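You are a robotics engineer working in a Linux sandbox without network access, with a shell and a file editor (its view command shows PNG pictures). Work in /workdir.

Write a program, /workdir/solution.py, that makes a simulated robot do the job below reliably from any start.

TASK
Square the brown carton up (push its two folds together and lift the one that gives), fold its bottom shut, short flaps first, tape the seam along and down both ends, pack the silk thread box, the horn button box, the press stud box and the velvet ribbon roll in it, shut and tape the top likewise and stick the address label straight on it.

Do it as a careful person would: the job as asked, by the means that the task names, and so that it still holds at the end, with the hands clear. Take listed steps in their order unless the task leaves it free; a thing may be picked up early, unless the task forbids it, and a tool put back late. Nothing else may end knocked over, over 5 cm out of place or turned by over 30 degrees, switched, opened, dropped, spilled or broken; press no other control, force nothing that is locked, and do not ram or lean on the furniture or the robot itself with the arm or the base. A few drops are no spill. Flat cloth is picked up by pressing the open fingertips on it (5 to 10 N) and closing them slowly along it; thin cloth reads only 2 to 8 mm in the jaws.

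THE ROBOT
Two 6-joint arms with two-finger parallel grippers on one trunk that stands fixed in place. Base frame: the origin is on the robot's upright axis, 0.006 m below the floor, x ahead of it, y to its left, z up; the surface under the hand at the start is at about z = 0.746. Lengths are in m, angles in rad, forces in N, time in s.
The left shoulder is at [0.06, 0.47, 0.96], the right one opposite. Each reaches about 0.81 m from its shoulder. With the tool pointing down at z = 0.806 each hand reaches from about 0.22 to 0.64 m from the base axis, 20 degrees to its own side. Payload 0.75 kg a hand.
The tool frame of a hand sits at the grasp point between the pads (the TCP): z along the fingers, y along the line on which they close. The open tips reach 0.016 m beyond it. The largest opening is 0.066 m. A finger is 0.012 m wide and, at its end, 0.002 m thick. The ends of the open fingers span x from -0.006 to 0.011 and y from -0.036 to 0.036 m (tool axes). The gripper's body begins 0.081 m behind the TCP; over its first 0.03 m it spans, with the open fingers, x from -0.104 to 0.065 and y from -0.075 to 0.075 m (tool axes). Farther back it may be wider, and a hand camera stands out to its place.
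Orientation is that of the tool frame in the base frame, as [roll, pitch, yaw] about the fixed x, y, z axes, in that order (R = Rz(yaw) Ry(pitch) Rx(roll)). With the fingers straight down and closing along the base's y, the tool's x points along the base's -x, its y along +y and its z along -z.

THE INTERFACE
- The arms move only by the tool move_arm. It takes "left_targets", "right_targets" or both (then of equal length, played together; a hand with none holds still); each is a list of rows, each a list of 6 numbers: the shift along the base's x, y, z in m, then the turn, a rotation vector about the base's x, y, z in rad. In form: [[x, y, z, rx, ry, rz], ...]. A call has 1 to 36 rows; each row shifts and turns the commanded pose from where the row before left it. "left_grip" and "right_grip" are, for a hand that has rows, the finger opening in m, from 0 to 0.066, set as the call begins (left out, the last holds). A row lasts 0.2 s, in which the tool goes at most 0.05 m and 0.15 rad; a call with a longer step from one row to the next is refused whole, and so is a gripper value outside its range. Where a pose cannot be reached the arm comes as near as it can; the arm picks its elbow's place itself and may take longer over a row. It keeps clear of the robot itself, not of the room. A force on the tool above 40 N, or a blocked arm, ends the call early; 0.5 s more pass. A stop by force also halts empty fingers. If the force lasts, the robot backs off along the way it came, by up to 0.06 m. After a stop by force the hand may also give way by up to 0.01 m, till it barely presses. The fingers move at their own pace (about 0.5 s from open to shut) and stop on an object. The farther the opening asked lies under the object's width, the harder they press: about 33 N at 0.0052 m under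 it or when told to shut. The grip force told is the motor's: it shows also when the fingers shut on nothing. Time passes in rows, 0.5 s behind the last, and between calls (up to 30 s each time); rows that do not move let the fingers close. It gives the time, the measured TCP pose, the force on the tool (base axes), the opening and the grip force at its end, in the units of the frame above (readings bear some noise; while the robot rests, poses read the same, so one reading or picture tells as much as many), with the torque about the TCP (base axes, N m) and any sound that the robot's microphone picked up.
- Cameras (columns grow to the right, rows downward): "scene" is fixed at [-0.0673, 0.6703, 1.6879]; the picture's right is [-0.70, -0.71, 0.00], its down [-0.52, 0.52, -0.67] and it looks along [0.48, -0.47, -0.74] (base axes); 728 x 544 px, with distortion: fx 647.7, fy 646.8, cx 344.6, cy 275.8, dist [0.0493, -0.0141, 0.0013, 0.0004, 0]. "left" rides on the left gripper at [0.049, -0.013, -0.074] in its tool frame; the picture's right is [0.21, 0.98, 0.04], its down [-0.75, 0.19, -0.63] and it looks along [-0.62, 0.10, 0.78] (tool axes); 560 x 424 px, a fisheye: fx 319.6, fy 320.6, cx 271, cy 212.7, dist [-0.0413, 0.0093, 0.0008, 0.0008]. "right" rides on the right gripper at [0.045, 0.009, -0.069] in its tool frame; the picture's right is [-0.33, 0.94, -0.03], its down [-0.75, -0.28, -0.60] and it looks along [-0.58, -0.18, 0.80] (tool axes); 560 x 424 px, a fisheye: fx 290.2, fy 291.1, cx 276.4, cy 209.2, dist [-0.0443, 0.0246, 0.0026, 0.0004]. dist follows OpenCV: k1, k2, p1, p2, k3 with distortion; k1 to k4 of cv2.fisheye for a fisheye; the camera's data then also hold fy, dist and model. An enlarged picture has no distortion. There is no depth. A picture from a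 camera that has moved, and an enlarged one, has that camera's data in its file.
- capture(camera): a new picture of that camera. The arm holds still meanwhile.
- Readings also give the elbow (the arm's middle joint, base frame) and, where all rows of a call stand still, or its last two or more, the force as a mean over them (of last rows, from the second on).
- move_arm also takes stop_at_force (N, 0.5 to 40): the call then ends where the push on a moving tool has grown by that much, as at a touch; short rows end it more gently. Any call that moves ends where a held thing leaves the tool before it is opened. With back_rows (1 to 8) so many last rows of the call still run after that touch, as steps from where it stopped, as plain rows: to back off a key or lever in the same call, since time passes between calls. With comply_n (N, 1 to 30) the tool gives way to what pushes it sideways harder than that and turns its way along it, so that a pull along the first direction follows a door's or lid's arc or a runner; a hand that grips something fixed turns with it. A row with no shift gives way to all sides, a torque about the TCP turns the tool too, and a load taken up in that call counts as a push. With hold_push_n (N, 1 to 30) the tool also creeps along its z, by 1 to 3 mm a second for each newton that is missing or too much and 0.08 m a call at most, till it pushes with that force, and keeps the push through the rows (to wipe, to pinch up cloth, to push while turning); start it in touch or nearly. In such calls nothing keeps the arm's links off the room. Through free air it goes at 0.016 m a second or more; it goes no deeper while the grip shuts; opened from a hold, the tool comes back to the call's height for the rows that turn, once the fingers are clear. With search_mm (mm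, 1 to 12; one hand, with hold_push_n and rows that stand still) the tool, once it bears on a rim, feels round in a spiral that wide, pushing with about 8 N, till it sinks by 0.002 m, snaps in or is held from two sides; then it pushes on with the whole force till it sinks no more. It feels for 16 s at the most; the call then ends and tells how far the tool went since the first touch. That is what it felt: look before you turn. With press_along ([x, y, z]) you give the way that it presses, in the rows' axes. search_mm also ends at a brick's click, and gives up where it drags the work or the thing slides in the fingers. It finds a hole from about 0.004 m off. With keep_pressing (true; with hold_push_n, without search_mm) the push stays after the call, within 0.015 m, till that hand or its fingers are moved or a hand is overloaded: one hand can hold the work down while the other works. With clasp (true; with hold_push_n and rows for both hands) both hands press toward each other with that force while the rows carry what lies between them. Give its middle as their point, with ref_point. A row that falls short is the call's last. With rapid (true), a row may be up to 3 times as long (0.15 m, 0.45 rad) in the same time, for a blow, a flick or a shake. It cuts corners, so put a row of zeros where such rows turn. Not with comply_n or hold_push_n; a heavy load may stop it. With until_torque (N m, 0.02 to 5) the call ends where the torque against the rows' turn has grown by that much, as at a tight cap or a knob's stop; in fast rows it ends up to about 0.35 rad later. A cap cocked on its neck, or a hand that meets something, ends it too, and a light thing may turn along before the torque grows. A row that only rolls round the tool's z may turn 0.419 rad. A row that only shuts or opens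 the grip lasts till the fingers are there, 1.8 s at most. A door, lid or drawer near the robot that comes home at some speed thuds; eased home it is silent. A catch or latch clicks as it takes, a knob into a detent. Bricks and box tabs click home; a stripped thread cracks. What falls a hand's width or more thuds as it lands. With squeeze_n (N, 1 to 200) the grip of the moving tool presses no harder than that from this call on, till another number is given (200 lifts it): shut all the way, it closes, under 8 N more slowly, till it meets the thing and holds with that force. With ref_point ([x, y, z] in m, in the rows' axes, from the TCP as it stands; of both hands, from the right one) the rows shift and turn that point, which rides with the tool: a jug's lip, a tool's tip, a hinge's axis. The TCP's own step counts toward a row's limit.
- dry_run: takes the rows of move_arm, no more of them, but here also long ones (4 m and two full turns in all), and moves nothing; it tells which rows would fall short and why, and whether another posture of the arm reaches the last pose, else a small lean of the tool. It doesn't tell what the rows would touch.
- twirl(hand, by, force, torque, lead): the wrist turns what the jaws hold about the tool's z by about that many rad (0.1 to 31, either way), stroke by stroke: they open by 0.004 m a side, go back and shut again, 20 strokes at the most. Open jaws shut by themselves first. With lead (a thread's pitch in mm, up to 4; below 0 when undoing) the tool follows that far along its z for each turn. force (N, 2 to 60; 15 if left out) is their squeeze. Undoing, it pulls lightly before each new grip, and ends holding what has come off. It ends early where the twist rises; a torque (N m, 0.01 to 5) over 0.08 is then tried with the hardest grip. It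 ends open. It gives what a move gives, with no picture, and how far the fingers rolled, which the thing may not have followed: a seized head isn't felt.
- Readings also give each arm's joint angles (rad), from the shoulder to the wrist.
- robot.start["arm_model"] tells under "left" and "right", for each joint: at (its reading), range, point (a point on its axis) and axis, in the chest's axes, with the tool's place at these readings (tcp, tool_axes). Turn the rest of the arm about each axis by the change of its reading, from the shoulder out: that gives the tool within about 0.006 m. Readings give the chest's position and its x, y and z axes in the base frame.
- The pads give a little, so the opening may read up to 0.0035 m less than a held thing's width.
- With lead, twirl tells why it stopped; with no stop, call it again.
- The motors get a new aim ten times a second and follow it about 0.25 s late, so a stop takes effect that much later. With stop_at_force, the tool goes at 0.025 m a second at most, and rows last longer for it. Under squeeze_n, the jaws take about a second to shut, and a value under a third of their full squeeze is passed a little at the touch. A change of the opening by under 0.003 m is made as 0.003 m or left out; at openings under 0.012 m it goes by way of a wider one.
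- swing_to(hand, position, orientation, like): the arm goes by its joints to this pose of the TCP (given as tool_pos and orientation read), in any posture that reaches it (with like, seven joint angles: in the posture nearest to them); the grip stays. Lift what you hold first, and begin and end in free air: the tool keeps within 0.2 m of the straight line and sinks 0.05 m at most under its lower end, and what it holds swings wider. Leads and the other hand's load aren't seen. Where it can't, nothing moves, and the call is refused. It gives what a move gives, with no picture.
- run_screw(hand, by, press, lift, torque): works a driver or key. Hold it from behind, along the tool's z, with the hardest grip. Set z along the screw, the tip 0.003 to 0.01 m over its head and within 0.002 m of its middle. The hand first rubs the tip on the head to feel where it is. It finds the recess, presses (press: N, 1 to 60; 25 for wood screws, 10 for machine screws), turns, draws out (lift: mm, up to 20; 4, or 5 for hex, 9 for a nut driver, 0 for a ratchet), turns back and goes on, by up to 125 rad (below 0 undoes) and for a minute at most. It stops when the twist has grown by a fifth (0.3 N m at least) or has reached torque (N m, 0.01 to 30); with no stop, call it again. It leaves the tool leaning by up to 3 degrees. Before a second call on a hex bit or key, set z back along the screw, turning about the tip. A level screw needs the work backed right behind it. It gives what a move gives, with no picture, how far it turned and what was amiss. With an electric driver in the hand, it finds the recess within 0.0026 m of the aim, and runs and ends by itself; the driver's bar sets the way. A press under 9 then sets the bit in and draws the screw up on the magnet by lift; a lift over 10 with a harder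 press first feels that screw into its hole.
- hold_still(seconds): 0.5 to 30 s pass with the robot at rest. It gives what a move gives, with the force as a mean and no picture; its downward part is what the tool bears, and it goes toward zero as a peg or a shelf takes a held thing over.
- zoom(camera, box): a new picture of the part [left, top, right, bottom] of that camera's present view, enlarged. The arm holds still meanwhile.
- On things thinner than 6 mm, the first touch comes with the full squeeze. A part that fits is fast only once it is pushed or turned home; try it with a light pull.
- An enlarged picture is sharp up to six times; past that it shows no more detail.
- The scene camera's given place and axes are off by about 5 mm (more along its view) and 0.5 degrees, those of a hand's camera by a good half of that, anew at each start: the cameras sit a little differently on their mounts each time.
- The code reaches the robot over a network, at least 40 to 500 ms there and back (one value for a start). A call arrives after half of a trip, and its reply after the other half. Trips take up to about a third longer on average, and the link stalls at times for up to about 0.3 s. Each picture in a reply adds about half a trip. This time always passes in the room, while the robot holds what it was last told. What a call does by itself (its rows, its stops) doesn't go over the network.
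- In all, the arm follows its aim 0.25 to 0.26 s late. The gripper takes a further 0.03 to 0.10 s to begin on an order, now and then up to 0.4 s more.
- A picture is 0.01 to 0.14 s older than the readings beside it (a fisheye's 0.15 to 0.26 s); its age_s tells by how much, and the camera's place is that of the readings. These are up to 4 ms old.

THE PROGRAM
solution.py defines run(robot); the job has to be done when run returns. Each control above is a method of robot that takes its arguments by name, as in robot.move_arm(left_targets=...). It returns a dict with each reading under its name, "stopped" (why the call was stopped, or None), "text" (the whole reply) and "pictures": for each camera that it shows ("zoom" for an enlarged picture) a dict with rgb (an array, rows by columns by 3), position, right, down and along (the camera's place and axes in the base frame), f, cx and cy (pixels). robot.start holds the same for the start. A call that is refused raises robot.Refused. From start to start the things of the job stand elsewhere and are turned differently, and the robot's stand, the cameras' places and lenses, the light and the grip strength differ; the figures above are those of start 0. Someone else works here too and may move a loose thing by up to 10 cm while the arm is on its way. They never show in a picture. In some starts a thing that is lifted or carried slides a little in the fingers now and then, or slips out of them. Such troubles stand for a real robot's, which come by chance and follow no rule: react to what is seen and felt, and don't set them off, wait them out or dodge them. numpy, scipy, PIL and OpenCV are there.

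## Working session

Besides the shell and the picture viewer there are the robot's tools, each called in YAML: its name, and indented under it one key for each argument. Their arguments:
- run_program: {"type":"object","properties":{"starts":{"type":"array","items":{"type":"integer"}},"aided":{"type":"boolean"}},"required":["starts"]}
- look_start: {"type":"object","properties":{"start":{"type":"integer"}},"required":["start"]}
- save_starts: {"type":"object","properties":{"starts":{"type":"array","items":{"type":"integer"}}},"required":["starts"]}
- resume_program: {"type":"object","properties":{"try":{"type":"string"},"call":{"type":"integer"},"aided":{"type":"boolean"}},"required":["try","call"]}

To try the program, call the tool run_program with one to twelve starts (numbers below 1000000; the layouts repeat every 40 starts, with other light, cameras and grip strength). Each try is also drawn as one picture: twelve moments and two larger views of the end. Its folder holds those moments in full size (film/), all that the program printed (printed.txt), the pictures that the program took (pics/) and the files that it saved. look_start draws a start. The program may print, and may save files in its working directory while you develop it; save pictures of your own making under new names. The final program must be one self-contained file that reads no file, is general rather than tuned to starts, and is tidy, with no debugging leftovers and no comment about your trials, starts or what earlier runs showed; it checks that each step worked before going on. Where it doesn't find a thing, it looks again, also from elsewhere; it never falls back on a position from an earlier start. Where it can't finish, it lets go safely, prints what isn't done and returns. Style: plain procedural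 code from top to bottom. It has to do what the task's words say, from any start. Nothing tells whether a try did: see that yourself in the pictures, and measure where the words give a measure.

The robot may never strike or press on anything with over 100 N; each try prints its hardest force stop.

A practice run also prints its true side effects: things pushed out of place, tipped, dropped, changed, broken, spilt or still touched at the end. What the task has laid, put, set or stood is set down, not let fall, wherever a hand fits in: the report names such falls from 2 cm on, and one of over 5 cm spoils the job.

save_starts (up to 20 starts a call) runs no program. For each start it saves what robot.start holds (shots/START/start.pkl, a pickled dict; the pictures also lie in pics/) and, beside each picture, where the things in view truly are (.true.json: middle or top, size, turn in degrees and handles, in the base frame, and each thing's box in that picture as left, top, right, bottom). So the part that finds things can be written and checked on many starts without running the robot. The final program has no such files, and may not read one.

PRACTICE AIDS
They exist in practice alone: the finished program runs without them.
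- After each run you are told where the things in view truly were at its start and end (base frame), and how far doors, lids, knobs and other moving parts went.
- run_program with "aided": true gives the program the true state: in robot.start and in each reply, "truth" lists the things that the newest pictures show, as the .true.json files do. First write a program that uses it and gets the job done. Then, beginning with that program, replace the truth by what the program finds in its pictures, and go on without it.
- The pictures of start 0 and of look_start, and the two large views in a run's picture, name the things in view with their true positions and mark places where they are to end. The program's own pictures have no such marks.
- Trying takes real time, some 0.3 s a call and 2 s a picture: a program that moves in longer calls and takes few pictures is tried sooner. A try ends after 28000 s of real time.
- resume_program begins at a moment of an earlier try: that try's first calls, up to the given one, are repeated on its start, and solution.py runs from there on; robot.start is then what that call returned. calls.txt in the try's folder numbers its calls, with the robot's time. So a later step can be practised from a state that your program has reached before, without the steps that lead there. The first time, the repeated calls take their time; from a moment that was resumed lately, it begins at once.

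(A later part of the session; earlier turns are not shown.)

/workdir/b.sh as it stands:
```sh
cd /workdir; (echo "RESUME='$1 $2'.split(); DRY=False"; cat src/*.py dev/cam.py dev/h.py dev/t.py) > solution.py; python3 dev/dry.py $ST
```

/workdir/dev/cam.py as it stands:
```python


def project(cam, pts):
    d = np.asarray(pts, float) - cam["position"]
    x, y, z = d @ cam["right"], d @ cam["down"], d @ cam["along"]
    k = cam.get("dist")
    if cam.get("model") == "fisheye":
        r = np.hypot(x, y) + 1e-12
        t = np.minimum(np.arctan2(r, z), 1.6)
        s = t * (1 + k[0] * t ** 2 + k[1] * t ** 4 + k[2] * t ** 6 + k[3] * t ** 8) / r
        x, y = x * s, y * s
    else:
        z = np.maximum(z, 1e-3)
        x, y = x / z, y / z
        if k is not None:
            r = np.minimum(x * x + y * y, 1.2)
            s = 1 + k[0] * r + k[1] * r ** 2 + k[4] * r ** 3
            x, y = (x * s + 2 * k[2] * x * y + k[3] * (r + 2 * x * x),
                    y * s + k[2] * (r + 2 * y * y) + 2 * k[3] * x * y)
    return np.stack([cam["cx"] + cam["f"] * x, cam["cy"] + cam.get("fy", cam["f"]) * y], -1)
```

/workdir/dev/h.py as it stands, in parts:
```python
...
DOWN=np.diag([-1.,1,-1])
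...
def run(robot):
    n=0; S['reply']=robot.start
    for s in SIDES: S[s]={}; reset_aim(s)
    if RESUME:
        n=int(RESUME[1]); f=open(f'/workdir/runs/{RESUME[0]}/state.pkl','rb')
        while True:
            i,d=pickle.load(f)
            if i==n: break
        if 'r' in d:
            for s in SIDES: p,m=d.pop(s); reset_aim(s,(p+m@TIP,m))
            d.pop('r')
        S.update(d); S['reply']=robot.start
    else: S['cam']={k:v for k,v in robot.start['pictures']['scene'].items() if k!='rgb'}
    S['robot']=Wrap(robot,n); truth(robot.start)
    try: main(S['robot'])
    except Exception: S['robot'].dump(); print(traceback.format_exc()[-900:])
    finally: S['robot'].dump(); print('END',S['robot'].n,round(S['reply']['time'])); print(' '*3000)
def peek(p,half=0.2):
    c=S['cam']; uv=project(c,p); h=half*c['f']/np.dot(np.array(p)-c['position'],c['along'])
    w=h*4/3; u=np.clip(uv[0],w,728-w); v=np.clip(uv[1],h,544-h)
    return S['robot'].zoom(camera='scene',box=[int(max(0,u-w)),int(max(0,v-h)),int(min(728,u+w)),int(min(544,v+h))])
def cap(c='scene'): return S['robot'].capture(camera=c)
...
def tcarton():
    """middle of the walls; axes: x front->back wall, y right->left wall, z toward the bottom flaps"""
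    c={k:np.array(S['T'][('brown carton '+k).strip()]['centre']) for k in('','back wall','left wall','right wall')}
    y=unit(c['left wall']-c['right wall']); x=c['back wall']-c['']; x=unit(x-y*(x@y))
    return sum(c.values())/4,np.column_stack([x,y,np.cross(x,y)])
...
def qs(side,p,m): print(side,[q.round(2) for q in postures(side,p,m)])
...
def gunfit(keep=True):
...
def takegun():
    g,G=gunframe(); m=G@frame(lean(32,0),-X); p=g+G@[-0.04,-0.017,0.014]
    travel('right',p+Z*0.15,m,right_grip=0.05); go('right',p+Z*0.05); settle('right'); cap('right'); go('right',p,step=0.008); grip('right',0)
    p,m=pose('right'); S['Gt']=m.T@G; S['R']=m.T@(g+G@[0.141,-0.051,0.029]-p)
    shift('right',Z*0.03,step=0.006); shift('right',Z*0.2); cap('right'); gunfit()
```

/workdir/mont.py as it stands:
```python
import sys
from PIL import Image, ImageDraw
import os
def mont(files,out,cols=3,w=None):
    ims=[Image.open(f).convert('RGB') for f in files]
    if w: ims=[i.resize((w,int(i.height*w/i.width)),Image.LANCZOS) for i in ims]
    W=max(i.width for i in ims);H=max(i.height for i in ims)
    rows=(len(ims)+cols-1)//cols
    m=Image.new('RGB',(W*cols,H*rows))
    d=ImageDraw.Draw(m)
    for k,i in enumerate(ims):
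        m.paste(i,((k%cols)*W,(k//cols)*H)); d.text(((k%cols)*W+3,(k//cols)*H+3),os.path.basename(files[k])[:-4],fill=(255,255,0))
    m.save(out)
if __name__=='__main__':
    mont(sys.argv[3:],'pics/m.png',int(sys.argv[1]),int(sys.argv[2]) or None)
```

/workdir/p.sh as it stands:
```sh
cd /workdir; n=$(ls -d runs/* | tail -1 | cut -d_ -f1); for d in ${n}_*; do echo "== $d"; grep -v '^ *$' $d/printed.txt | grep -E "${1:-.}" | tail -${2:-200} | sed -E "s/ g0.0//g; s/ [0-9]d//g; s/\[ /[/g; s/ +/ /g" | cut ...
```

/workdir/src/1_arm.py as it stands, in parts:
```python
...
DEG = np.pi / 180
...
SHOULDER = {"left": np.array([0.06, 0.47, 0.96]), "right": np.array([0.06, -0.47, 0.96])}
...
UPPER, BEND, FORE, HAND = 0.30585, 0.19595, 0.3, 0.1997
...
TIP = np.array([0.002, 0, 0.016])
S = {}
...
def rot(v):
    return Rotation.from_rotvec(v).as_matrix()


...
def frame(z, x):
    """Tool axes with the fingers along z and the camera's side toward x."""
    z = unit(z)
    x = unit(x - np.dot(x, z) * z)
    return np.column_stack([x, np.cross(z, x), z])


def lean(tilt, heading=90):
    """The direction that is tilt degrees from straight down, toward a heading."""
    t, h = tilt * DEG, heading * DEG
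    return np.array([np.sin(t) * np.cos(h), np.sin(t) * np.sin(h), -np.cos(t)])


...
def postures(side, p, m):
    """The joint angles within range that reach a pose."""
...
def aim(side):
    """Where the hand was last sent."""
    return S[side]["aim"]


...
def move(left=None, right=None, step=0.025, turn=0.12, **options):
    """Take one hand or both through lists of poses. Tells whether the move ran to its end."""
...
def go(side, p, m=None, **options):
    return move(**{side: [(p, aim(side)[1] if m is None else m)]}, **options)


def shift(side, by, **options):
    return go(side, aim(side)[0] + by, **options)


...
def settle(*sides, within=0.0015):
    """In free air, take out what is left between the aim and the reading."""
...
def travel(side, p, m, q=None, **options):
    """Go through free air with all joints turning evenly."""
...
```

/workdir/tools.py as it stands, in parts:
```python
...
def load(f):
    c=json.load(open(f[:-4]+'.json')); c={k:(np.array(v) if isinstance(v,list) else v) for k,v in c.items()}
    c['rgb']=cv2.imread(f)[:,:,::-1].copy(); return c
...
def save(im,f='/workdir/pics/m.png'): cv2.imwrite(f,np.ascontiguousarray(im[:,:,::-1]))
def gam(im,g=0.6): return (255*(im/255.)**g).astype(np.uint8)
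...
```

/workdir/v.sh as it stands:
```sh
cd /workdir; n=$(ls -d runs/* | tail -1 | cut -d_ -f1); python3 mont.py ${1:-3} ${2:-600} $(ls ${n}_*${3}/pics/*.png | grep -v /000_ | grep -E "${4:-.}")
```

```bash
cd /workdir && cat > /tmp/reach.py <<'EOF'
exec(open('/workdir/src/1_arm.py').read()); D=DEG
np.set_printoptions(precision=2,suppress=True,linewidth=200)
m0=frame(lean(32,0),-X); Gt=m0.T; R=m0.T@np.array([0.181,-0.034,0.015])
def gunat(a,u,phi):
    c,s=np.cos(phi*D),np.sin(phi*D); m=np.column_stack([-c*Z+s*u,-s*Z-c*u,np.cross(Z,u)])@Gt.T
    return a-m@R,m
path=[(-135,-45,45),(-120,12,35),(-50,12,10),(0,12,0),(108,12,-30),(120,-45,-45),(120,-45,-60)]
for cx,cy in((0.42,-0.12),(0.42,-0.22),(0.48,-0.2),(0.38,-0.38),(0.45,-0.33)):
  for zt in(0.925,0.85):
    for h in(90,120,150,180):
        u=np.array([np.cos(h*D),np.sin(h*D),0]); o=''
        for s,z,phi in path:
            p,m=gunat(np.array([cx,cy,zt])+u*s/1000+Z*z/1000,u,phi); q=postures('right',p,m)
            d=np.linalg.norm(p-m@(Z*HAND+TIP)-SHOULDER['right'])
            o+=f' {d:.2f}'+(f'({q[0][3]:4.1f},{q[0][4]:3.1f})' if q else '(   no   )')
        print(cx,cy,zt,h,o)
EOF
python3 /tmp/reach.py
```

```text
0.42 -0.12 0.925 90  0.22( 2.1,0.5) 0.28( 0.8,0.2) 0.39(-0.9,0.8) 0.46(-1.0,1.1) 0.66(   no   ) 0.70(   no   ) 0.74(   no   )
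0.42 -0.12 0.925 120  0.41( 1.5,1.0) 0.42( 1.3,0.8) 0.41( 0.3,0.4) 0.43(-0.5,0.5) 0.53(-1.1,1.2) 0.55(-1.2,1.3) 0.58(-1.3,1.5)
0.42 -0.12 0.925 150  0.60( 1.2,1.5) 0.59( 1.1,1.4) 0.49( 0.9,0.9) 0.45( 0.7,0.7) 0.41(-1.0,0.6) 0.39(-1.5,0.8) 0.40(-1.6,1.0)
0.42 -0.12 0.925 180  0.76(   no   ) 0.73(   no   ) 0.59( 1.0,1.5) 0.51( 1.0,1.2) 0.34( 0.8,0.4) 0.24(-2.4,0.2) 0.21(-2.3,0.6)
0.42 -0.12 0.85 90  0.19( 2.5,0.8) 0.23( 2.4,0.2) 0.34(-1.2,0.7) 0.42(-1.1,0.9) 0.63(   no   ) 0.69(   no   ) 0.73(   no   )
0.42 -0.12 0.85 120  0.40( 1.6,1.0) 0.39( 1.5,0.8) 0.37( 0.7,0.2) 0.38(-0.8,0.3) 0.50(-1.2,1.1) 0.54(-1.3,1.2) 0.58(-1.3,1.4)
0.42 -0.12 0.85 150  0.59( 1.2,1.4) 0.56( 1.1,1.3) 0.45( 1.1,0.8) 0.41( 1.0,0.5) 0.37(-1.4,0.5) 0.36(-1.7,0.8) 0.38(-1.7,1.1)
0.42 -0.12 0.85 180  0.75(   no   ) 0.71(   no   ) 0.56( 1.0,1.3) 0.48( 1.1,1.1) 0.28( 1.4,0.3) 0.20(-2.9,0.5) 0.18(-2.6,1.0)
0.42 -0.22 0.925 90  0.25( 1.7,0.9) 0.28( 1.3,0.6) 0.34(-0.7,0.6) 0.40(-0.9,0.9) 0.57(-1.1,1.5) 0.60(   no   ) 0.64(   no   )
0.42 -0.22 0.925 120  0.44( 1.4,1.2) 0.43( 1.2,1.1) 0.39( 0.8,0.6) 0.38(   no   ) 0.45(-1.1,1.1) 0.46(-1.3,1.2) 0.49(-1.4,1.4)
0.42 -0.22 0.925 150  0.61(   no   ) 0.59( 1.1,1.5) 0.47( 1.0,1.1) 0.42( 0.9,0.8) 0.34(-0.9,0.5) 0.30(-1.5,0.8) 0.30(-1.7,1.1)
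0.42 -0.22 0.925 180  0.74(   no   ) 0.71(   no   ) 0.56( 1.0,1.6) 0.48( 1.0,1.4) 0.29( 1.0,0.8) 0.18( 1.1,0.2) 0.13(-2.0,0.5)
0.42 -0.22 0.85 90  0.23( 1.9,1.0) 0.24( 1.7,0.6) 0.29(-1.1,0.4) 0.35(-1.1,0.8) 0.54(-1.1,1.4) 0.59(-1.2,1.6) 0.64(   no   )
0.42 -0.22 0.85 120  0.43( 1.4,1.1) 0.41( 1.4,1.0) 0.34( 1.1,0.4) 0.33(   no   ) 0.41(-1.3,1.0) 0.44(-1.4,1.2) 0.48(-1.4,1.3)
0.42 -0.22 0.85 150  0.60( 1.2,1.6) 0.57( 1.1,1.4) 0.44( 1.1,1.0) 0.37( 1.1,0.7) 0.29(-1.4,0.4) 0.27(-1.8,0.8) 0.29(-1.8,1.1)
0.42 -0.22 0.85 180  0.73(   no   ) 0.69(   no   ) 0.53( 1.0,1.5) 0.45( 1.1,1.2) 0.23( 1.3,0.7) 0.12( 2.7,0.4) 0.08(   no   )
0.48 -0.2 0.925 90  0.29( 1.8,0.7) 0.32( 1.3,0.5) 0.39(-0.7,0.5) 0.44(-0.9,0.8) 0.61(   no   ) 0.64(   no   ) 0.68(   no   )
0.48 -0.2 0.925 120  0.49( 1.3,1.1) 0.48( 1.2,1.0) 0.43( 0.7,0.6) 0.43(   no   ) 0.48(-1.1,1.0) 0.49(-1.3,1.1) 0.51(-1.4,1.3)
0.48 -0.2 0.925 150  0.66(   no   ) 0.64(   no   ) 0.52( 1.0,1.1) 0.47( 0.9,0.9) 0.37(-0.7,0.4) 0.32(-1.6,0.6) 0.32(-1.8,0.9)
0.48 -0.2 0.925 180  0.80(   no   ) 0.77(   no   ) 0.62(   no   ) 0.54( 1.0,1.4) 0.33( 1.1,0.8) 0.22( 1.6,0.4) 0.15( 3.0,0.4)
0.48 -0.2 0.85 90  0.27( 2.1,0.8) 0.28( 1.8,0.5) 0.34(-1.1,0.4) 0.40(-1.1,0.7) 0.58(-1.1,1.4) 0.63(   no   ) 0.68(   no   )
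0.48 -0.2 0.85 120  0.48( 1.4,1.1) 0.46( 1.3,1.0) 0.39( 1.1,0.4) 0.38( 0.1,0.2) 0.45(-1.2,0.9) 0.47(-1.4,1.1) 0.50(-1.4,1.2)
0.48 -0.2 0.85 150  0.66(   no   ) 0.62(   no   ) 0.49( 1.1,1.0) 0.43( 1.1,0.7) 0.32(-1.4,0.3) 0.29(-2.0,0.7) 0.30(-2.0,1.0)
0.48 -0.2 0.85 180  0.79(   no   ) 0.75(   no   ) 0.59( 1.0,1.6) 0.50( 1.0,1.3) 0.28( 1.3,0.7) 0.17( 2.3,0.6) 0.12(-0.1,-1.0)
0.38 -0.38 0.925 90  0.33( 1.3,1.3) 0.34( 1.2,1.2) 0.30( 0.6,0.6) 0.31(-0.5,0.6) 0.43(-1.1,1.4) 0.45(-1.2,1.5) 0.48(-1.3,1.6)
0.38 -0.38 0.925 120  0.49( 1.2,1.5) 0.47( 1.1,1.4) 0.37( 1.0,1.1) 0.33( 0.8,0.8) 0.33(-1.1,1.0) 0.31(-1.3,1.2) 0.33(-1.4,1.4)
0.38 -0.38 0.925 150  0.61(   no   ) 0.59( 1.1,1.8) 0.45( 1.0,1.4) 0.39( 1.0,1.3) 0.26(-0.3,0.7) 0.18(-1.3,1.1) 0.17(-1.4,1.4)
0.38 -0.38 0.925 180  0.70(   no   ) 0.67(   no   ) 0.53( 1.0,1.8) 0.45( 1.0,1.7) 0.28( 1.1,1.9) 0.17(   no   ) 0.13(   no   )
0.38 -0.38 0.85 90  0.32( 1.4,1.2) 0.30( 1.3,1.1) 0.24( 0.9,0.4) 0.25(-0.8,0.4) 0.39(-1.2,1.3) 0.43(-1.2,1.4) 0.47(-1.3,1.5)
0.38 -0.38 0.85 120  0.47( 1.2,1.4) 0.44( 1.2,1.4) 0.32( 1.2,0.9) 0.27( 1.1,0.6) 0.27(-1.3,0.9) 0.28(-1.4,1.2) 0.32(-1.4,1.3)
0.38 -0.38 0.85 150  0.60(   no   ) 0.57( 1.1,1.7) 0.42( 1.1,1.3) 0.34( 1.1,1.2) 0.19( 2.7,-0.4) 0.13(-1.5,1.1) 0.14(-1.5,1.3)
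0.38 -0.38 0.85 180  0.69(   no   ) 0.65(   no   ) 0.50( 1.0,1.7) 0.41( 1.0,1.6) 0.21( 1.0,1.8) 0.11( 0.6,1.9) 0.09( 0.1,1.6)
0.45 -0.33 0.925 90  0.33( 1.5,1.1) 0.35( 1.3,0.9) 0.34(-3.0,-0.4) 0.37(-0.7,0.6) 0.49(-1.1,1.3) 0.52(-1.2,1.4) 0.55(-1.3,1.6)
0.45 -0.33 0.925 120  0.51( 1.2,1.4) 0.50( 1.2,1.3) 0.41( 1.0,0.9) 0.38( 0.7,0.6) 0.38(-1.1,0.9) 0.36(-1.4,1.1) 0.38(-1.5,1.3)
0.45 -0.33 0.925 150  0.66(   no   ) 0.63(   no   ) 0.50( 1.0,1.3) 0.43( 1.0,1.1) 0.29(-0.1,0.4) 0.21(-1.5,0.6) 0.20(-1.7,1.0)
0.45 -0.33 0.925 180  0.76(   no   ) 0.73(   no   ) 0.59( 1.0,1.8) 0.50( 1.0,1.6) 0.30( 1.1,1.4) 0.18( 1.2,1.4) 0.11( 1.2,1.7)
0.45 -0.33 0.85 90  0.32( 1.6,1.1) 0.31( 1.5,0.9) 0.29( 0.4,0.2) 0.31(-1.0,0.4) 0.46(-1.2,1.2) 0.50(-1.2,1.4) 0.54(-1.3,1.5)
0.45 -0.33 0.85 120  0.50( 1.3,1.3) 0.47( 1.2,1.2) 0.37( 1.2,0.7) 0.33( 1.0,0.4) 0.33(-1.3,0.8) 0.34(-1.5,1.0) 0.37(-1.5,1.2)
0.45 -0.33 0.85 150  0.65(   no   ) 0.61(   no   ) 0.47( 1.1,1.2) 0.39( 1.1,1.0) 0.23(-0.2,0.1) 0.17(-2.1,0.7) 0.17(-2.0,1.1)
0.45 -0.33 0.85 180  0.76(   no   ) 0.72(   no   ) 0.56( 1.0,1.7) 0.47( 1.0,1.5) 0.24( 1.2,1.3) 0.12( 1.3,1.3) 0.05(   no   )
```

```bash
cd /workdir && cat > dev/t.py <<'EOF'
def main(robot):
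    cap(); c,K=tcarton(); top=c+Z*0.0525
    move([(aim('left')[0]+Z*0.05+Y*0.2,aim('left')[1])],[(aim('right')[0]+Z*0.05,aim('right')[1])])
    go('right',top+Z*0.08,K@DOWN,right_grip=0.066); go('right',top+Z*0.018,step=0.008)
    K=rot(Z*28*D); top[:2]=0.41,-0.14; go('right',top+Z*0.018,K@DOWN,step=0.008,turn=0.06); shift('right',Z*0.08); shift('right',-Y*0.2); cap()
    if not DRY: c,K=tcarton(); top=c+Z*0.0525
    x,y=K[:,0],K[:,1]
    mL=K@frame(lean(45,-90),-Y)
    go('left',top+y*0.085+Z*0.07,mL,left_grip=0.05); settle('left'); go('left',top+y*0.085-Z*0.012,step=0.008)
    takegun()
    if not DRY: c,K=tcarton(); x,y=K[:,0],K[:,1]; top=c+Z*0.0525
    at=lambda s,h,phi:gunat(top+y*s/1000+Z*h/1000,y,phi)
    if DRY:
        for a in((-150,-45,40),(-120,12,30),(-50,12,10),(0,12,0),(108,12,-30),(120,-40,-45)): qs('right',*at(*a))
    p,m=at(-170,0,40); travel('right',p,m); cap(); gunfit(); move(right=[at(-135,-45,40)]); settle('right'); peek(top-y*0.1,0.2); gunfit()
EOF
V=1 sh b.sh 043_start9 122 | grep -E "^right|END|Trouble|Error"
```

```text
    raise Trouble(f"the {side} hand can't reach {np.round(p, 3)}")
Trouble: the left hand can't reach [ 0.37  -0.065  0.992]
END 130 462
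```

resume_program:
  try: "043_start9"
  call: 122
  aided: true

```text
start 9: the program ran to its end; ended at 491 s after 28 calls; force stops 0; side effects: swap carton back bottom is still touched; swap carton front bottom is still touched; swap gun is still touched; picture: runs/044_start9/film.png
truly, at the start (base frame, m): brown carton middle [0.449, -0.078, 0.745], turned -93.0 degrees; silk thread box middle [0.343, 0.147, 0.76], turned -145.0 degrees; brown carton inside top [0.405, -0.076, 0.821], turned -93.0 degrees; horn button box middle [0.376, 0.245, 0.759], turned 87.0 degrees; press stud box middle [0.566, 0.259, 0.757], turned 161.0 degrees; velvet ribbon roll middle [0.427, 0.128, 0.757], turned 50.0 degrees; address label middle [0.535, 0.143, 0.818], turned -93.0 degrees; label feeder middle [0.561, 0.142, 0.78], turned -93.0 degrees; brown carton front bottom flap middle [0.361, -0.074, 0.745], turned to 0.0 degrees (shut 90.0, open 0.0); brown carton left bottom flap middle [0.366, -0.044, 0.751], turned to 0.0 degrees (shut 90.0, open 0.0); brown carton back bottom flap middle [0.353, -0.223, 0.754], turned to 0.0 degrees (shut 90.0, open 0.0); brown carton left wall middle [0.451, -0.048, 0.751], turned to 2.0 degrees (shut 90.0, open 0.0); brown carton right bottom flap middle [0.356, -0.254, 0.747], turned to -0.0 degrees (shut 90.0, open 0.0); black project board middle [0.441, -0.153, 0.737], turned -93.0 degrees; brown carton back wall middle [0.442, -0.228, 0.754], turned to 178.0 degrees (shut 90.0, open 0.0); brown carton right wall middle [0.44, -0.258, 0.747], turned to 2.0 degrees (shut 90.0, open 0.0)
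truly, at the end (base frame, m): brown carton middle [0.331, -0.166, 0.869], turned -68.0 degrees; silk thread box middle [0.343, 0.147, 0.76], turned -145.0 degrees; brown carton inside top [0.402, -0.137, 0.914], turned -68.0 degrees; horn button box middle [0.376, 0.245, 0.759], turned 87.0 degrees; press stud box middle [0.566, 0.259, 0.757], turned 161.0 degrees; velvet ribbon roll middle [0.427, 0.128, 0.757], turned 50.0 degrees; address label middle [0.535, 0.143, 0.818], turned -93.0 degrees; brown carton left bottom flap middle [0.376, -0.076, 0.916], turned to 90.0 degrees (shut 90.0, open 0.0); brown carton left wall middle [0.362, -0.04, 0.869], turned to 87.8 degrees (shut 90.0, open 0.0); red tape gun middle [0.509, -0.383, 0.948], turned 113.0 degrees; brown carton back bottom flap middle [0.44, -0.127, 0.92], turned to 90.0 degrees (shut 90.0, open 0.0); brown carton front bottom flap middle [0.366, -0.151, 0.92], turned to 90.3 degrees (shut 90.0, open 0.0); brown carton back wall middle [0.475, -0.112, 0.869], turned to 92.2 degrees (shut 90.0, open 0.0); brown carton left top flap middle [0.362, -0.04, 0.785], turned to 0.0 degrees (shut 90.0, open 0.0); brown carton right bottom flap middle [0.431, -0.202, 0.916], turned to 90.0 degrees (shut 90.0, open 0.0); brown carton back top flap middle [0.475, -0.113, 0.781], turned to 0.7 degrees (shut 90.0, open 0.0)
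truly, parts that move: brown carton front bottom flap turns from 90 (shut) to 0 (open) degrees: 0 at the start, 0 to 90.3 on the way, 90.3 at the end; brown carton left bottom flap turns from 90 (shut) to 0 (open) degrees: 0 at the start, 0 to 90 on the way, 90 at the end; brown carton back bottom flap turns from 90 (shut) to 0 (open) degrees: 0 at the start, -0.1 to 90 on the way, 90 at the end; brown carton left wall turns from 90 (shut) to 0 (open) degrees: 2 at the start, 2 to 91.3 on the way, 87.8 at the end; brown carton right bottom flap turns from 90 (shut) to 0 (open) degrees: -0 at the start, -0 to 90 on the way, 90 at the end; brown carton back wall turns from 90 (shut) to 0 (open) degrees: 178 at the start, 88.7 to 178 on the way, 92.2 at the end; brown carton right wall turns from 90 (shut) to 0 (open) degrees: 2 at the start, 2 to 91.3 on the way, 87.8 at the end; brown carton left top flap turns from 90 (shut) to 0 (open) degrees: 0 at the start, 0 to 0 on the way, 0 at the end
```

```bash
cd /workdir && sh p.sh; sh v.sh 3 700 "" zoom
```

```text
== runs/044_start9
124 L[328 74 1029] e[-4 -3 0] F[4 -6 1] R[492 -140 1030] e[0 -2 1] F[1 -1 -5] 
125 R[417 -130 1003] e[0 2 2] F[10 9 4] g65.9 
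126 R[417 -131 942] e[-1 0 3] F[0 1 2] g65.9 
127 R[409 -139 942] e[-1 1 2] F[8 9 2] g65.9 | W87.8 c[336,-162,869] y-69 t90 BB=46 FB=48 LB=88 RB=88 
128 R[410 -139 1021] e[0 1 2] F[-8 -7 -5] g65.9 
129 R[409 -342 1021] e[-1 -2 1] F[8 2 2] g65.9 
131 L[378 -56 992] e[0 2 0] F[-5 8 0] g50.0 
132 L[377 -59 990] e[-1 0 -1] F[-5 9 -2] g50.0 
133 L[379 -57 991] e[1 1 0] F[-5 8 -1] g50.0 
134 L[380 -63 928] e[2 -5 19] F[3 -3 13] g50.0 | W87.8 c[331,-166,869] y-68 t90 BB=89 FB=90 LB=90 RB=90 
135 R[391 -495 907] e[-2 1 0] F[7 -2 0] g50.0 | W87.8 c[331,-166,869] y-68 t90 BB=90 FB=90 LB=90 RB=90 
136 R[394 -496 808] e[1 -1 1] F[0 0 1] g50.0 
137 R[394 -495 807] e[1 1 0] F[1 2 3] g50.0 
139 R[393 -498 758] e[0 -2 1] F[-3 0 4] g50.0 
140 R[393 -497 757] e[0 -2 0] F[-4 0 2] g21.6 
141 R[387 -497 781] e[-6 -2 -6] F[4 -3 -8] g21.6 
142 R[390 -497 979] e[-3 -1 -8] F[2 -1 -10] g21.6 
 gun slip [2 10 1] roller in carton [ 7 -402 84] axis [0.18 -0.1 0.98] H 
144 R[536 -419 1031] e[-2 -1 -5] F[-5 1 -4] g21.6 
 gun slip [-5 2 -2] roller in carton [ 2 -175 61] axis [-1. -0.06 -0.07] H 
146 R[517 -384 975] e[0 -2 -5] F[9 -3 -6] g21.6 
147 R[515 -381 979] e[-2 1 -1] F[9 -3 -5] g21.6 
148 R[517 -381 983] e[0 1 3] F[-8 3 -4] g21.6 
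149 R[517 -384 979] e[0 -2 -1] F[0 0 -1] g21.6 
 gun slip [0 0 -1] roller in carton [ 0 -136 6] axis [-1. 0. 0.] H 
END 150 491
```

View /workdir/pics/m.png

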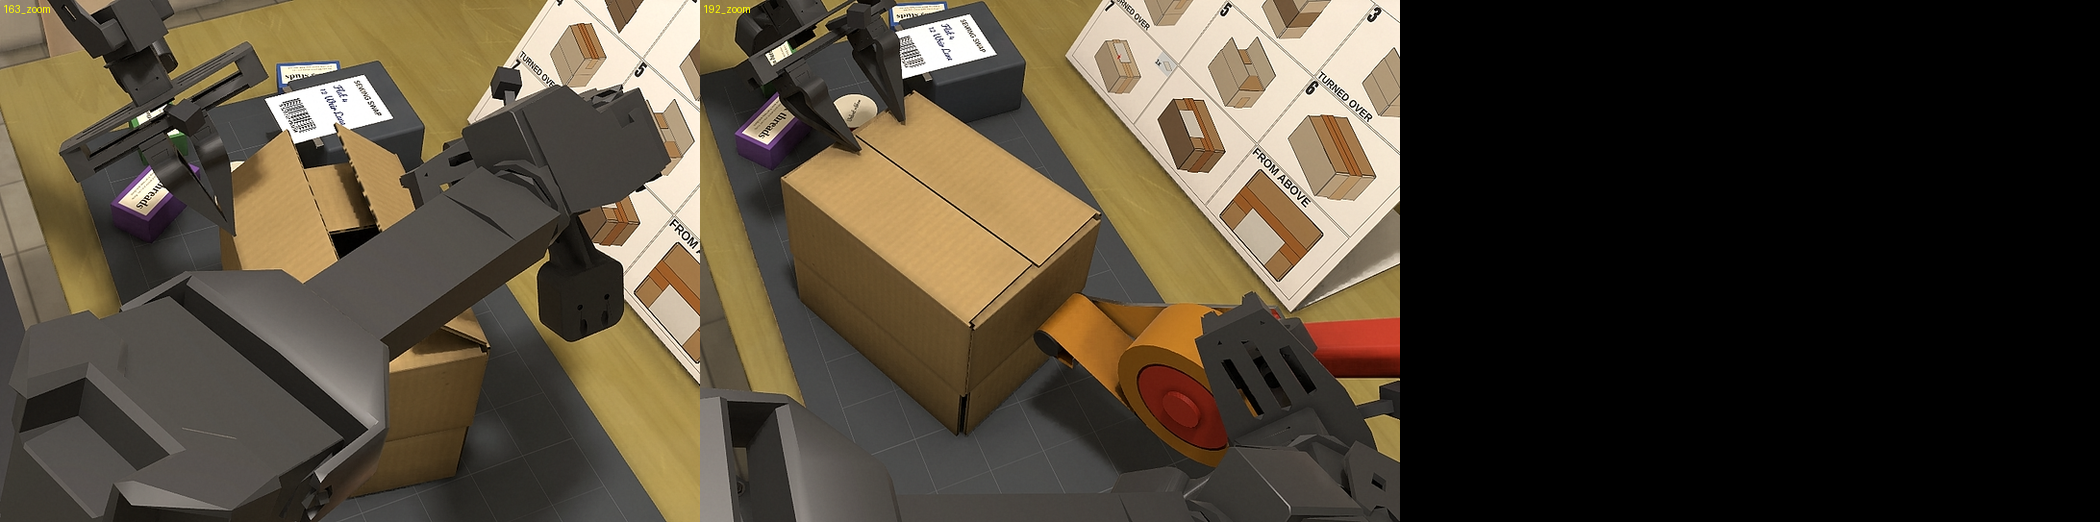

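```bash
cd /workdir && cat > dev/t.py <<'EOF'
def main(robot):
    c,K=tcarton(); x,y=K[:,0],K[:,1]; top=c+Z*0.0525
    at=lambda s,h,phi:gunat(top+y*s/1000+Z*h/1000,y,phi)
    def to(*a,step=0.006): move(right=[at(*v) for v in a],step=step,turn=0.06); gunfit(False)
    to((-120,-45,40)); to((-115,-45,40)); to((-112,-45,40)); peek(top-y*0.1,0.1)
    to((-113,-15,40)); peek(top-y*0.1,0.1)
    to((-115,5,40),(-105,10,35),(-85,6,25)); peek(top-y*0.1,0.1)
    to((-40,6,15)); peek(top-y*0.07,0.14); print(S['reply']['text'][-600:]); print([k for k in S['T']])
EOF
sh b.sh 044_start9 150
```

```text
  File "/workdir/solution.py", line 356, in main
    to((-40,6,15)); peek(top-y*0.07,0.14); print(S['reply']['text'][-600:]); print([k for k in S['T']])
  File "/workdir/solution.py", line 352, in to
    def to(*a,step=0.006): move(right=[at(*v) for v in a],step=step,turn=0.06); gunfit(False)
  File "/workdir/solution.py", line 152, in move
    steps = {s: advance(s, arms[s], p + k * dp, rot(k * dm) @ m) for s, (p, m, dp, dm) in legs.items()}
  File "/workdir/solution.py", line 130, in advance
    q = posture(side, p, m, arm["q"])
  File "/workdir/solution.py", line 88, in posture
    raise Trouble(f"the {side} hand can't reach {np.round(p, 3)}")
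Trouble: the right hand can't reach [ 0.468 -0.27   1.073]

END 158 501
```

resume_program:
  try: "044_start9"
  call: 150
  aided: true

```text
start 9: the program ran to its end; ended at 500 s after 8 calls; force stops 0; side effects: swap carton back bottom is still touched; swap carton front bottom is still touched; swap gun is still touched; picture: runs/045_start9/film.png
truly, at the start (base frame, m): brown carton middle [0.449, -0.078, 0.745], turned -93.0 degrees; silk thread box middle [0.343, 0.147, 0.76], turned -145.0 degrees; brown carton inside top [0.405, -0.076, 0.821], turned -93.0 degrees; horn button box middle [0.376, 0.245, 0.759], turned 87.0 degrees; press stud box middle [0.566, 0.259, 0.757], turned 161.0 degrees; velvet ribbon roll middle [0.427, 0.128, 0.757], turned 50.0 degrees; address label middle [0.535, 0.143, 0.818], turned -93.0 degrees; label feeder middle [0.561, 0.142, 0.78], turned -93.0 degrees; brown carton front bottom flap middle [0.361, -0.074, 0.745], turned to 0.0 degrees (shut 90.0, open 0.0); brown carton left bottom flap middle [0.366, -0.044, 0.751], turned to 0.0 degrees (shut 90.0, open 0.0); brown carton back bottom flap middle [0.353, -0.223, 0.754], turned to 0.0 degrees (shut 90.0, open 0.0); brown carton left wall middle [0.451, -0.048, 0.751], turned to 2.0 degrees (shut 90.0, open 0.0); brown carton right bottom flap middle [0.356, -0.254, 0.747], turned to -0.0 degrees (shut 90.0, open 0.0); black project board middle [0.441, -0.153, 0.737], turned -93.0 degrees; brown carton back wall middle [0.442, -0.228, 0.754], turned to 178.0 degrees (shut 90.0, open 0.0); brown carton right wall middle [0.44, -0.258, 0.747], turned to 2.0 degrees (shut 90.0, open 0.0)
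truly, at the end (base frame, m): brown carton middle [0.33, -0.163, 0.871], turned -67.0 degrees; silk thread box middle [0.343, 0.147, 0.76], turned -145.0 degrees; brown carton inside top [0.401, -0.133, 0.916], turned -67.0 degrees; horn button box middle [0.376, 0.245, 0.759], turned 87.0 degrees; press stud box middle [0.566, 0.259, 0.757], turned 161.0 degrees; velvet ribbon roll middle [0.427, 0.128, 0.757], turned 50.0 degrees; address label middle [0.535, 0.143, 0.818], turned -93.0 degrees; brown carton left bottom flap middle [0.374, -0.073, 0.917], turned to 90.0 degrees (shut 90.0, open 0.0); brown carton left wall middle [0.361, -0.038, 0.869], turned to 87.8 degrees (shut 90.0, open 0.0); red tape gun middle [0.48, -0.329, 1.019], turned 115.0 degrees; brown carton back bottom flap middle [0.439, -0.124, 0.922], turned to 90.2 degrees (shut 90.0, open 0.0); brown carton front bottom flap middle [0.365, -0.148, 0.921], turned to 90.3 degrees (shut 90.0, open 0.0); brown carton back wall middle [0.474, -0.11, 0.871], turned to 92.2 degrees (shut 90.0, open 0.0); brown carton right bottom flap middle [0.43, -0.199, 0.919], turned to 90.0 degrees (shut 90.0, open 0.0); brown carton front top flap middle [0.331, -0.165, 0.782], turned to 1.0 degrees (shut 90.0, open 0.0); brown carton right wall middle [0.443, -0.235, 0.873], turned to 87.8 degrees (shut 90.0, open 0.0)
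truly, parts that move: brown carton front bottom flap turns from 90 (shut) to 0 (open) degrees: 0 at the start, 0 to 90.3 on the way, 90.3 at the end; brown carton left bottom flap turns from 90 (shut) to 0 (open) degrees: 0 at the start, 0 to 90 on the way, 90 at the end; brown carton back bottom flap turns from 90 (shut) to 0 (open) degrees: 0 at the start, 0 to 90.2 on the way, 90.2 at the end; brown carton left wall turns from 90 (shut) to 0 (open) degrees: 2 at the start, 2 to 87.8 on the way, 87.8 at the end; brown carton right bottom flap turns from 90 (shut) to 0 (open) degrees: -0 at the start, -0 to 90 on the way, 90 at the end; brown carton back wall turns from 90 (shut) to 0 (open) degrees: 178 at the start, 92.2 to 178 on the way, 92.2 at the end; brown carton right wall turns from 90 (shut) to 0 (open) degrees: 2 at the start, 2 to 87.8 on the way, 87.8 at the end; brown carton front top flap turns from 90 (shut) to 0 (open) degrees: 0.5 at the start, 0.5 to 1.1 on the way, 1 at the end
```

```bash
cd /workdir && sh p.sh; python3 mont.py 4 480 $(ls runs/045*/pics/*zoom.png | tail -4)
```

```text
== runs/045_start9
151 R[511 -369 978] e[0 0 -4] F[8 -2 -5] g21.6 
 gun slip [1 0 1] roller in carton [ 0 -122 2] axis [-1. 0.01 0.02] H 
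152 R[510 -367 979] e[2 -3 -3] F[9 -4 -6] g21.6 
 gun slip [0 0 0] roller in carton [ 1 -121 1] axis [-1. 0.01 0. ] H 
153 R[509 -367 978] e[2 -5 -4] F[10 -5 -5] g21.6 | W87.8 c[331,-166,870] y-68 t90 BB=90 FB=90 LB=90 RB=90 
 gun slip [1 0 1] roller in carton [ 1 -121 -2] axis [-1. 0.03 0.02] H 
155 R[508 -365 1006] e[1 -3 -6] F[2 0 -9] g21.6 | W87.8 c[330,-164,871] y-68 t90 BB=90 FB=90 LB=90 RB=90 
 gun slip [1 0 1] roller in carton [ -2 -121 25] axis [-1. 0.01 0.02] H 
157 R[486 -317 1056] e[2 -10 -8] F[4 -7 -8] g22.7 heard: rip, rip | W87.8 c[330,-163,871] y-67 t90 BB=90 FB=90 LB=90 RB=90 
 gun slip [3 0 6] roller in carton [ -5 -120 28] axis [-1. 0.04 0.02] H 
 run
 try: main(S['robot'])
 ~~~~^^^^^^^^^^^^
 File "solution.py", line 356, in main
 to((-40,6,15)); peek(top-y*0.07,0.14); print(S['reply']['text'][-600:]); print([k for k in S['T']])
 ~~^^^^^^^^^^^^
 File "solution.py", line 352, in to
 def to(*a,step=0.006): move(right=[at(*v) for v in a],step=step,turn=0.06); gunfit(False)
 ~~~~^^^^^^^^^^^^^^^^^^^^^^^^^^^^^^^^^^^^^^^^^^^^^^^
 File "solution.py", line 152, in move
 steps = {s: advance(s, arms[s], p + k * dp, rot(k * dm) @ m) for s, (p, m, dp, dm) in legs.items()}
 ~~~~~~~^^^^^^^^^^^^^^^^^^^^^^^^^^^^^^^^^^^^^^^^^
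 File "solution.py", line 130, in advance
 q = posture(side, p, m, arm["q"])
 File "solution.py", line 88, in posture
 raise Trouble(f"the {side} hand can't reach {np.round(p, 3)}")
<run_path>.Trouble: the right hand can't reach [0.468 -0.27 1.073]
END 158 500
```

View /workdir/pics/m.png

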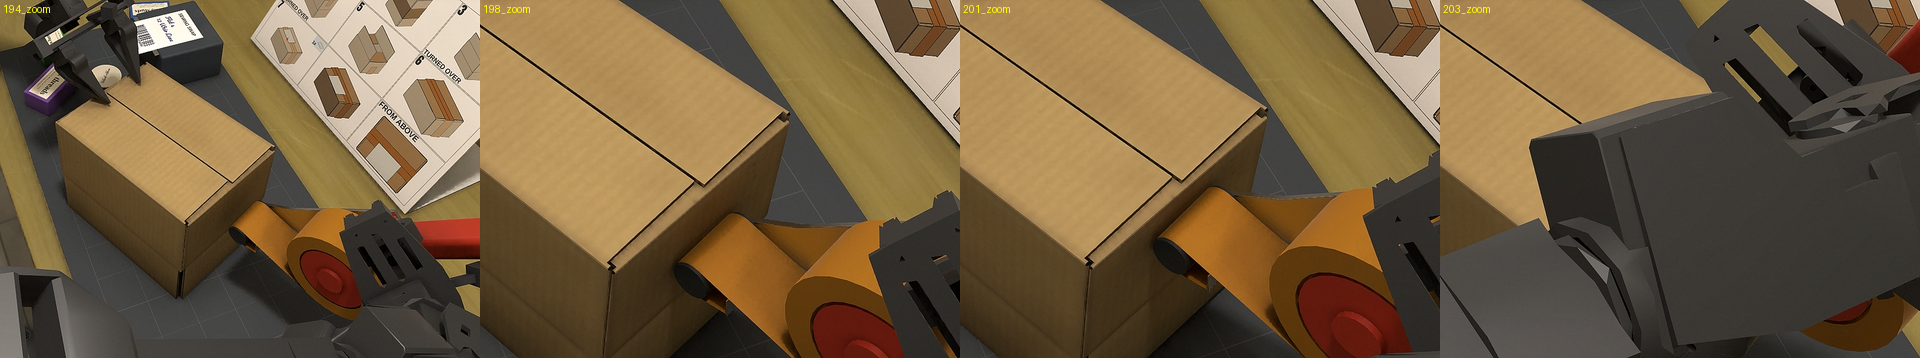

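```bash
cd /workdir && python3 -c "
from tools import *
ims=[gam(load(f'runs/045_start9/pics/{n}_zoom.png')['rgb'][250:500,250:550]) for n in (198,201)]
save(cv2.resize(np.hstack(ims),None,fx=2,fy=2,interpolation=cv2.INTER_CUBIC))"; sed -i 's/print(traceback.format_exc()\[-900:\])/print("\\n".join(l for l in traceback.format_exc().split("\\n") if l.startswith("  File") or not l.startswith(" "))[-500:])/' dev/h.py; grep -n traceback dev/h.py
```

```text
2:import pickle, os, time, traceback
55:    except Exception: S['robot'].dump(); print("\n".join(l for l in traceback.format_exc().split("\n") if l.startswith("  File") or not l.startswith(" "))[-500:])
```

View /workdir/pics/m.png

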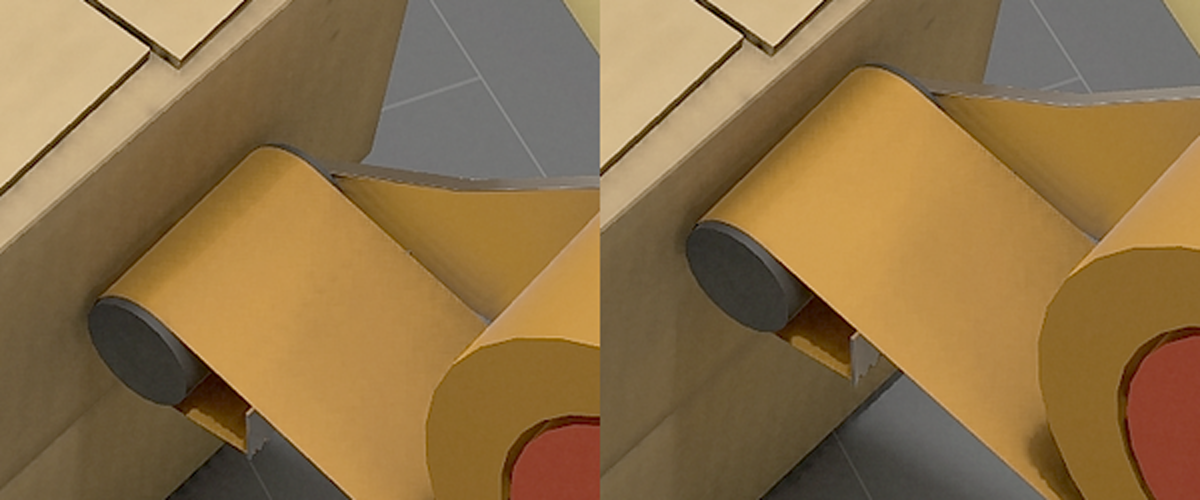

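View /workdir/runs/045_start9/film.png

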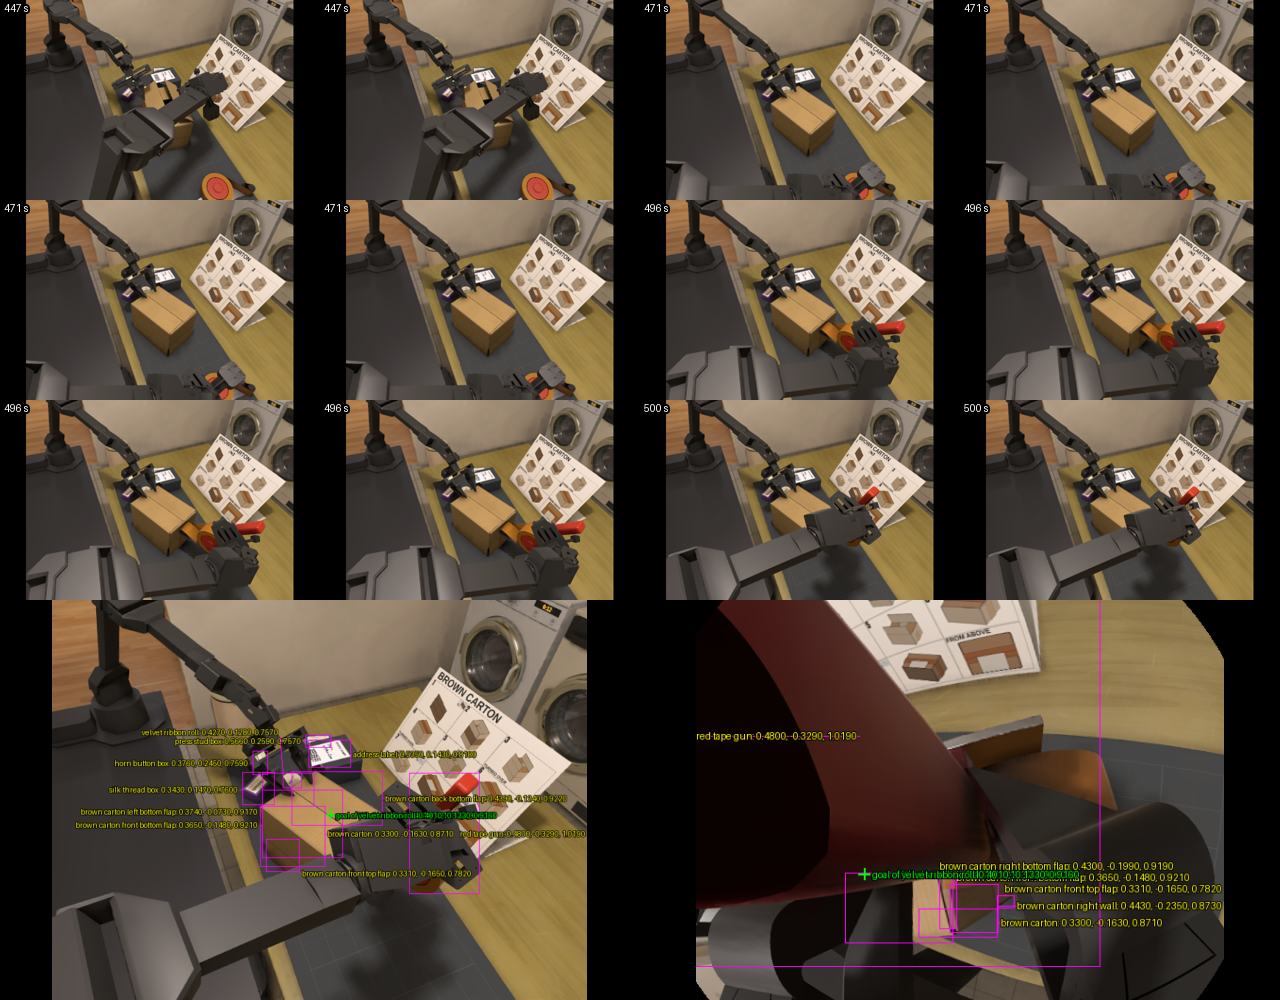

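```bash
cd /workdir && cat > dev/t.py <<'EOF'
def main(robot):
    c,K=tcarton(); K=rot(Z*23*D); x,y=K[:,0],K[:,1]; top=c+Z*0.0505
    at=lambda s,h,phi:gunat(top+y*s/1000+Z*h/1000,y,phi)
    def to(*a,step=0.006): move(right=[at(*v) for v in a],step=step,turn=0.06); gunfit(False)
    print([l for l in S['reply']['text'].split('\n') if not l.startswith(('left','right','chest','time'))])
    to((-115,-10,40)); to((-140,-10,42)); peek(top-y*0.1,0.08)
    to((-150,10,42)); peek(top-y*0.1,0.08)
    to((-150,40,42)); peek(top-y*0.1,0.08)
EOF
sh b.sh 045_start9 158
```

```text
END 165 509
```

resume_program:
  try: "045_start9"
  call: 158
  aided: true

```text
start 9: the program ran to its end; ended at 509 s after 7 calls; force stops 0; side effects: swap carton back bottom is still touched; swap carton front bottom is still touched; swap gun is still touched; picture: runs/046_start9/film.png
truly, at the start (base frame, m): brown carton middle [0.449, -0.078, 0.745], turned -93.0 degrees; silk thread box middle [0.343, 0.147, 0.76], turned -145.0 degrees; brown carton inside top [0.405, -0.076, 0.821], turned -93.0 degrees; horn button box middle [0.376, 0.245, 0.759], turned 87.0 degrees; press stud box middle [0.566, 0.259, 0.757], turned 161.0 degrees; velvet ribbon roll middle [0.427, 0.128, 0.757], turned 50.0 degrees; address label middle [0.535, 0.143, 0.818], turned -93.0 degrees; label feeder middle [0.561, 0.142, 0.78], turned -93.0 degrees; brown carton front bottom flap middle [0.361, -0.074, 0.745], turned to 0.0 degrees (shut 90.0, open 0.0); brown carton left bottom flap middle [0.366, -0.044, 0.751], turned to 0.0 degrees (shut 90.0, open 0.0); brown carton back bottom flap middle [0.353, -0.223, 0.754], turned to 0.0 degrees (shut 90.0, open 0.0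); brown carton left wall middle [0.451, -0.048, 0.751], turned to 2.0 degrees (shut 90.0, open 0.0); brown carton right bottom flap middle [0.356, -0.254, 0.747], turned to -0.0 degrees (shut 90.0, open 0.0); black project board middle [0.441, -0.153, 0.737], turned -93.0 degrees; brown carton back wall middle [0.442, -0.228, 0.754], turned to 178.0 degrees (shut 90.0, open 0.0); brown carton right wall middle [0.44, -0.258, 0.747], turned to 2.0 degrees (shut 90.0, open 0.0)
truly, at the end (base frame, m): brown carton middle [0.331, -0.165, 0.869], turned -67.0 degrees; silk thread box middle [0.343, 0.147, 0.76], turned -145.0 degrees; brown carton inside top [0.402, -0.136, 0.914], turned -67.0 degrees; horn button box middle [0.376, 0.245, 0.759], turned 87.0 degrees; press stud box middle [0.566, 0.259, 0.757], turned 161.0 degrees; velvet ribbon roll middle [0.427, 0.128, 0.757], turned 50.0 degrees; address label middle [0.535, 0.143, 0.818], turned -93.0 degrees; brown carton left bottom flap middle [0.375, -0.075, 0.916], turned to 90.0 degrees (shut 90.0, open 0.0); brown carton left wall middle [0.362, -0.04, 0.869], turned to 87.7 degrees (shut 90.0, open 0.0); red tape gun middle [0.51, -0.397, 1.023], turned 112.0 degrees; brown carton back bottom flap middle [0.44, -0.126, 0.92], turned to 90.2 degrees (shut 90.0, open 0.0); brown carton front bottom flap middle [0.366, -0.15, 0.92], turned to 90.3 degrees (shut 90.0, open 0.0); brown carton back wall middle [0.475, -0.111, 0.869], turned to 92.3 degrees (shut 90.0, open 0.0); brown carton right bottom flap middle [0.431, -0.201, 0.916], turned to 90.0 degrees (shut 90.0, open 0.0); brown carton front top flap middle [0.332, -0.165, 0.781], turned to 1.0 degrees (shut 90.0, open 0.0); brown carton right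 wall middle [0.444, -0.237, 0.869], turned to 87.7 degrees (shut 90.0, open 0.0)
truly, parts that move: brown carton front bottom flap turns from 90 (shut) to 0 (open) degrees: 0 at the start, 0 to 90.3 on the way, 90.3 at the end; brown carton left bottom flap turns from 90 (shut) to 0 (open) degrees: 0 at the start, 0 to 90 on the way, 90 at the end; brown carton back bottom flap turns from 90 (shut) to 0 (open) degrees: 0 at the start, 0 to 90.2 on the way, 90.2 at the end; brown carton left wall turns from 90 (shut) to 0 (open) degrees: 2 at the start, 2 to 87.8 on the way, 87.7 at the end; brown carton right bottom flap turns from 90 (shut) to 0 (open) degrees: -0 at the start, -0 to 90 on the way, 90 at the end; brown carton back wall turns from 90 (shut) to 0 (open) degrees: 178 at the start, 92.2 to 178 on the way, 92.3 at the end; brown carton right wall turns from 90 (shut) to 0 (open) degrees: 2 at the start, 2 to 87.8 on the way, 87.7 at the end; brown carton front top flap turns from 90 (shut) to 0 (open) degrees: 1 at the start, 1 to 1 on the way, 1 at the end
```

```bash
cd /workdir && sh p.sh; cat > z.sh <<'EOF'
cd /workdir; n=$(ls -d runs/* | tail -1 | cut -d_ -f1); python3 mont.py ${3:-$1} ${2:-480} $(for d in ${n}_*; do ls $d/pics/*${4:-zoom}.png | tail -$1; done)
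EOF
sh z.sh 3 600
```

```text
== runs/046_start9
['3.71 times; it has an f, cx and cy of its own']
159 R[503 -364 1013] e[-2 -2 -4] F[-2 1 -2] g22.0 | W87.7 c[331,-165,869] y-67 t90 BB=90 FB=90 LB=90 RB=90 
 gun slip [2 2 4] roller in carton [ 3 -121 26] axis [-1. 0.03 -0. ] H 
160 R[515 -389 1009] e[-1 -1 -3] F[-7 2 -5] g22.0 
 gun slip [2 2 3] roller in carton [ 5 -142 30] axis [-1. 0.03 -0. ] H 
162 R[519 -399 1023] e[-1 -1 -9] F[1 0 -9] g22.0 
 gun slip [1 2 3] roller in carton [ 3 -152 45] axis [-1. 0.02 0. ] H 
164 R[520 -400 1054] e[-1 -2 -8] F[0 1 -9] g22.0 
 gun slip [0 2 2] roller in carton [ 1 -151 77] axis [-1. 0.01 -0. ] H 
END 165 509
```

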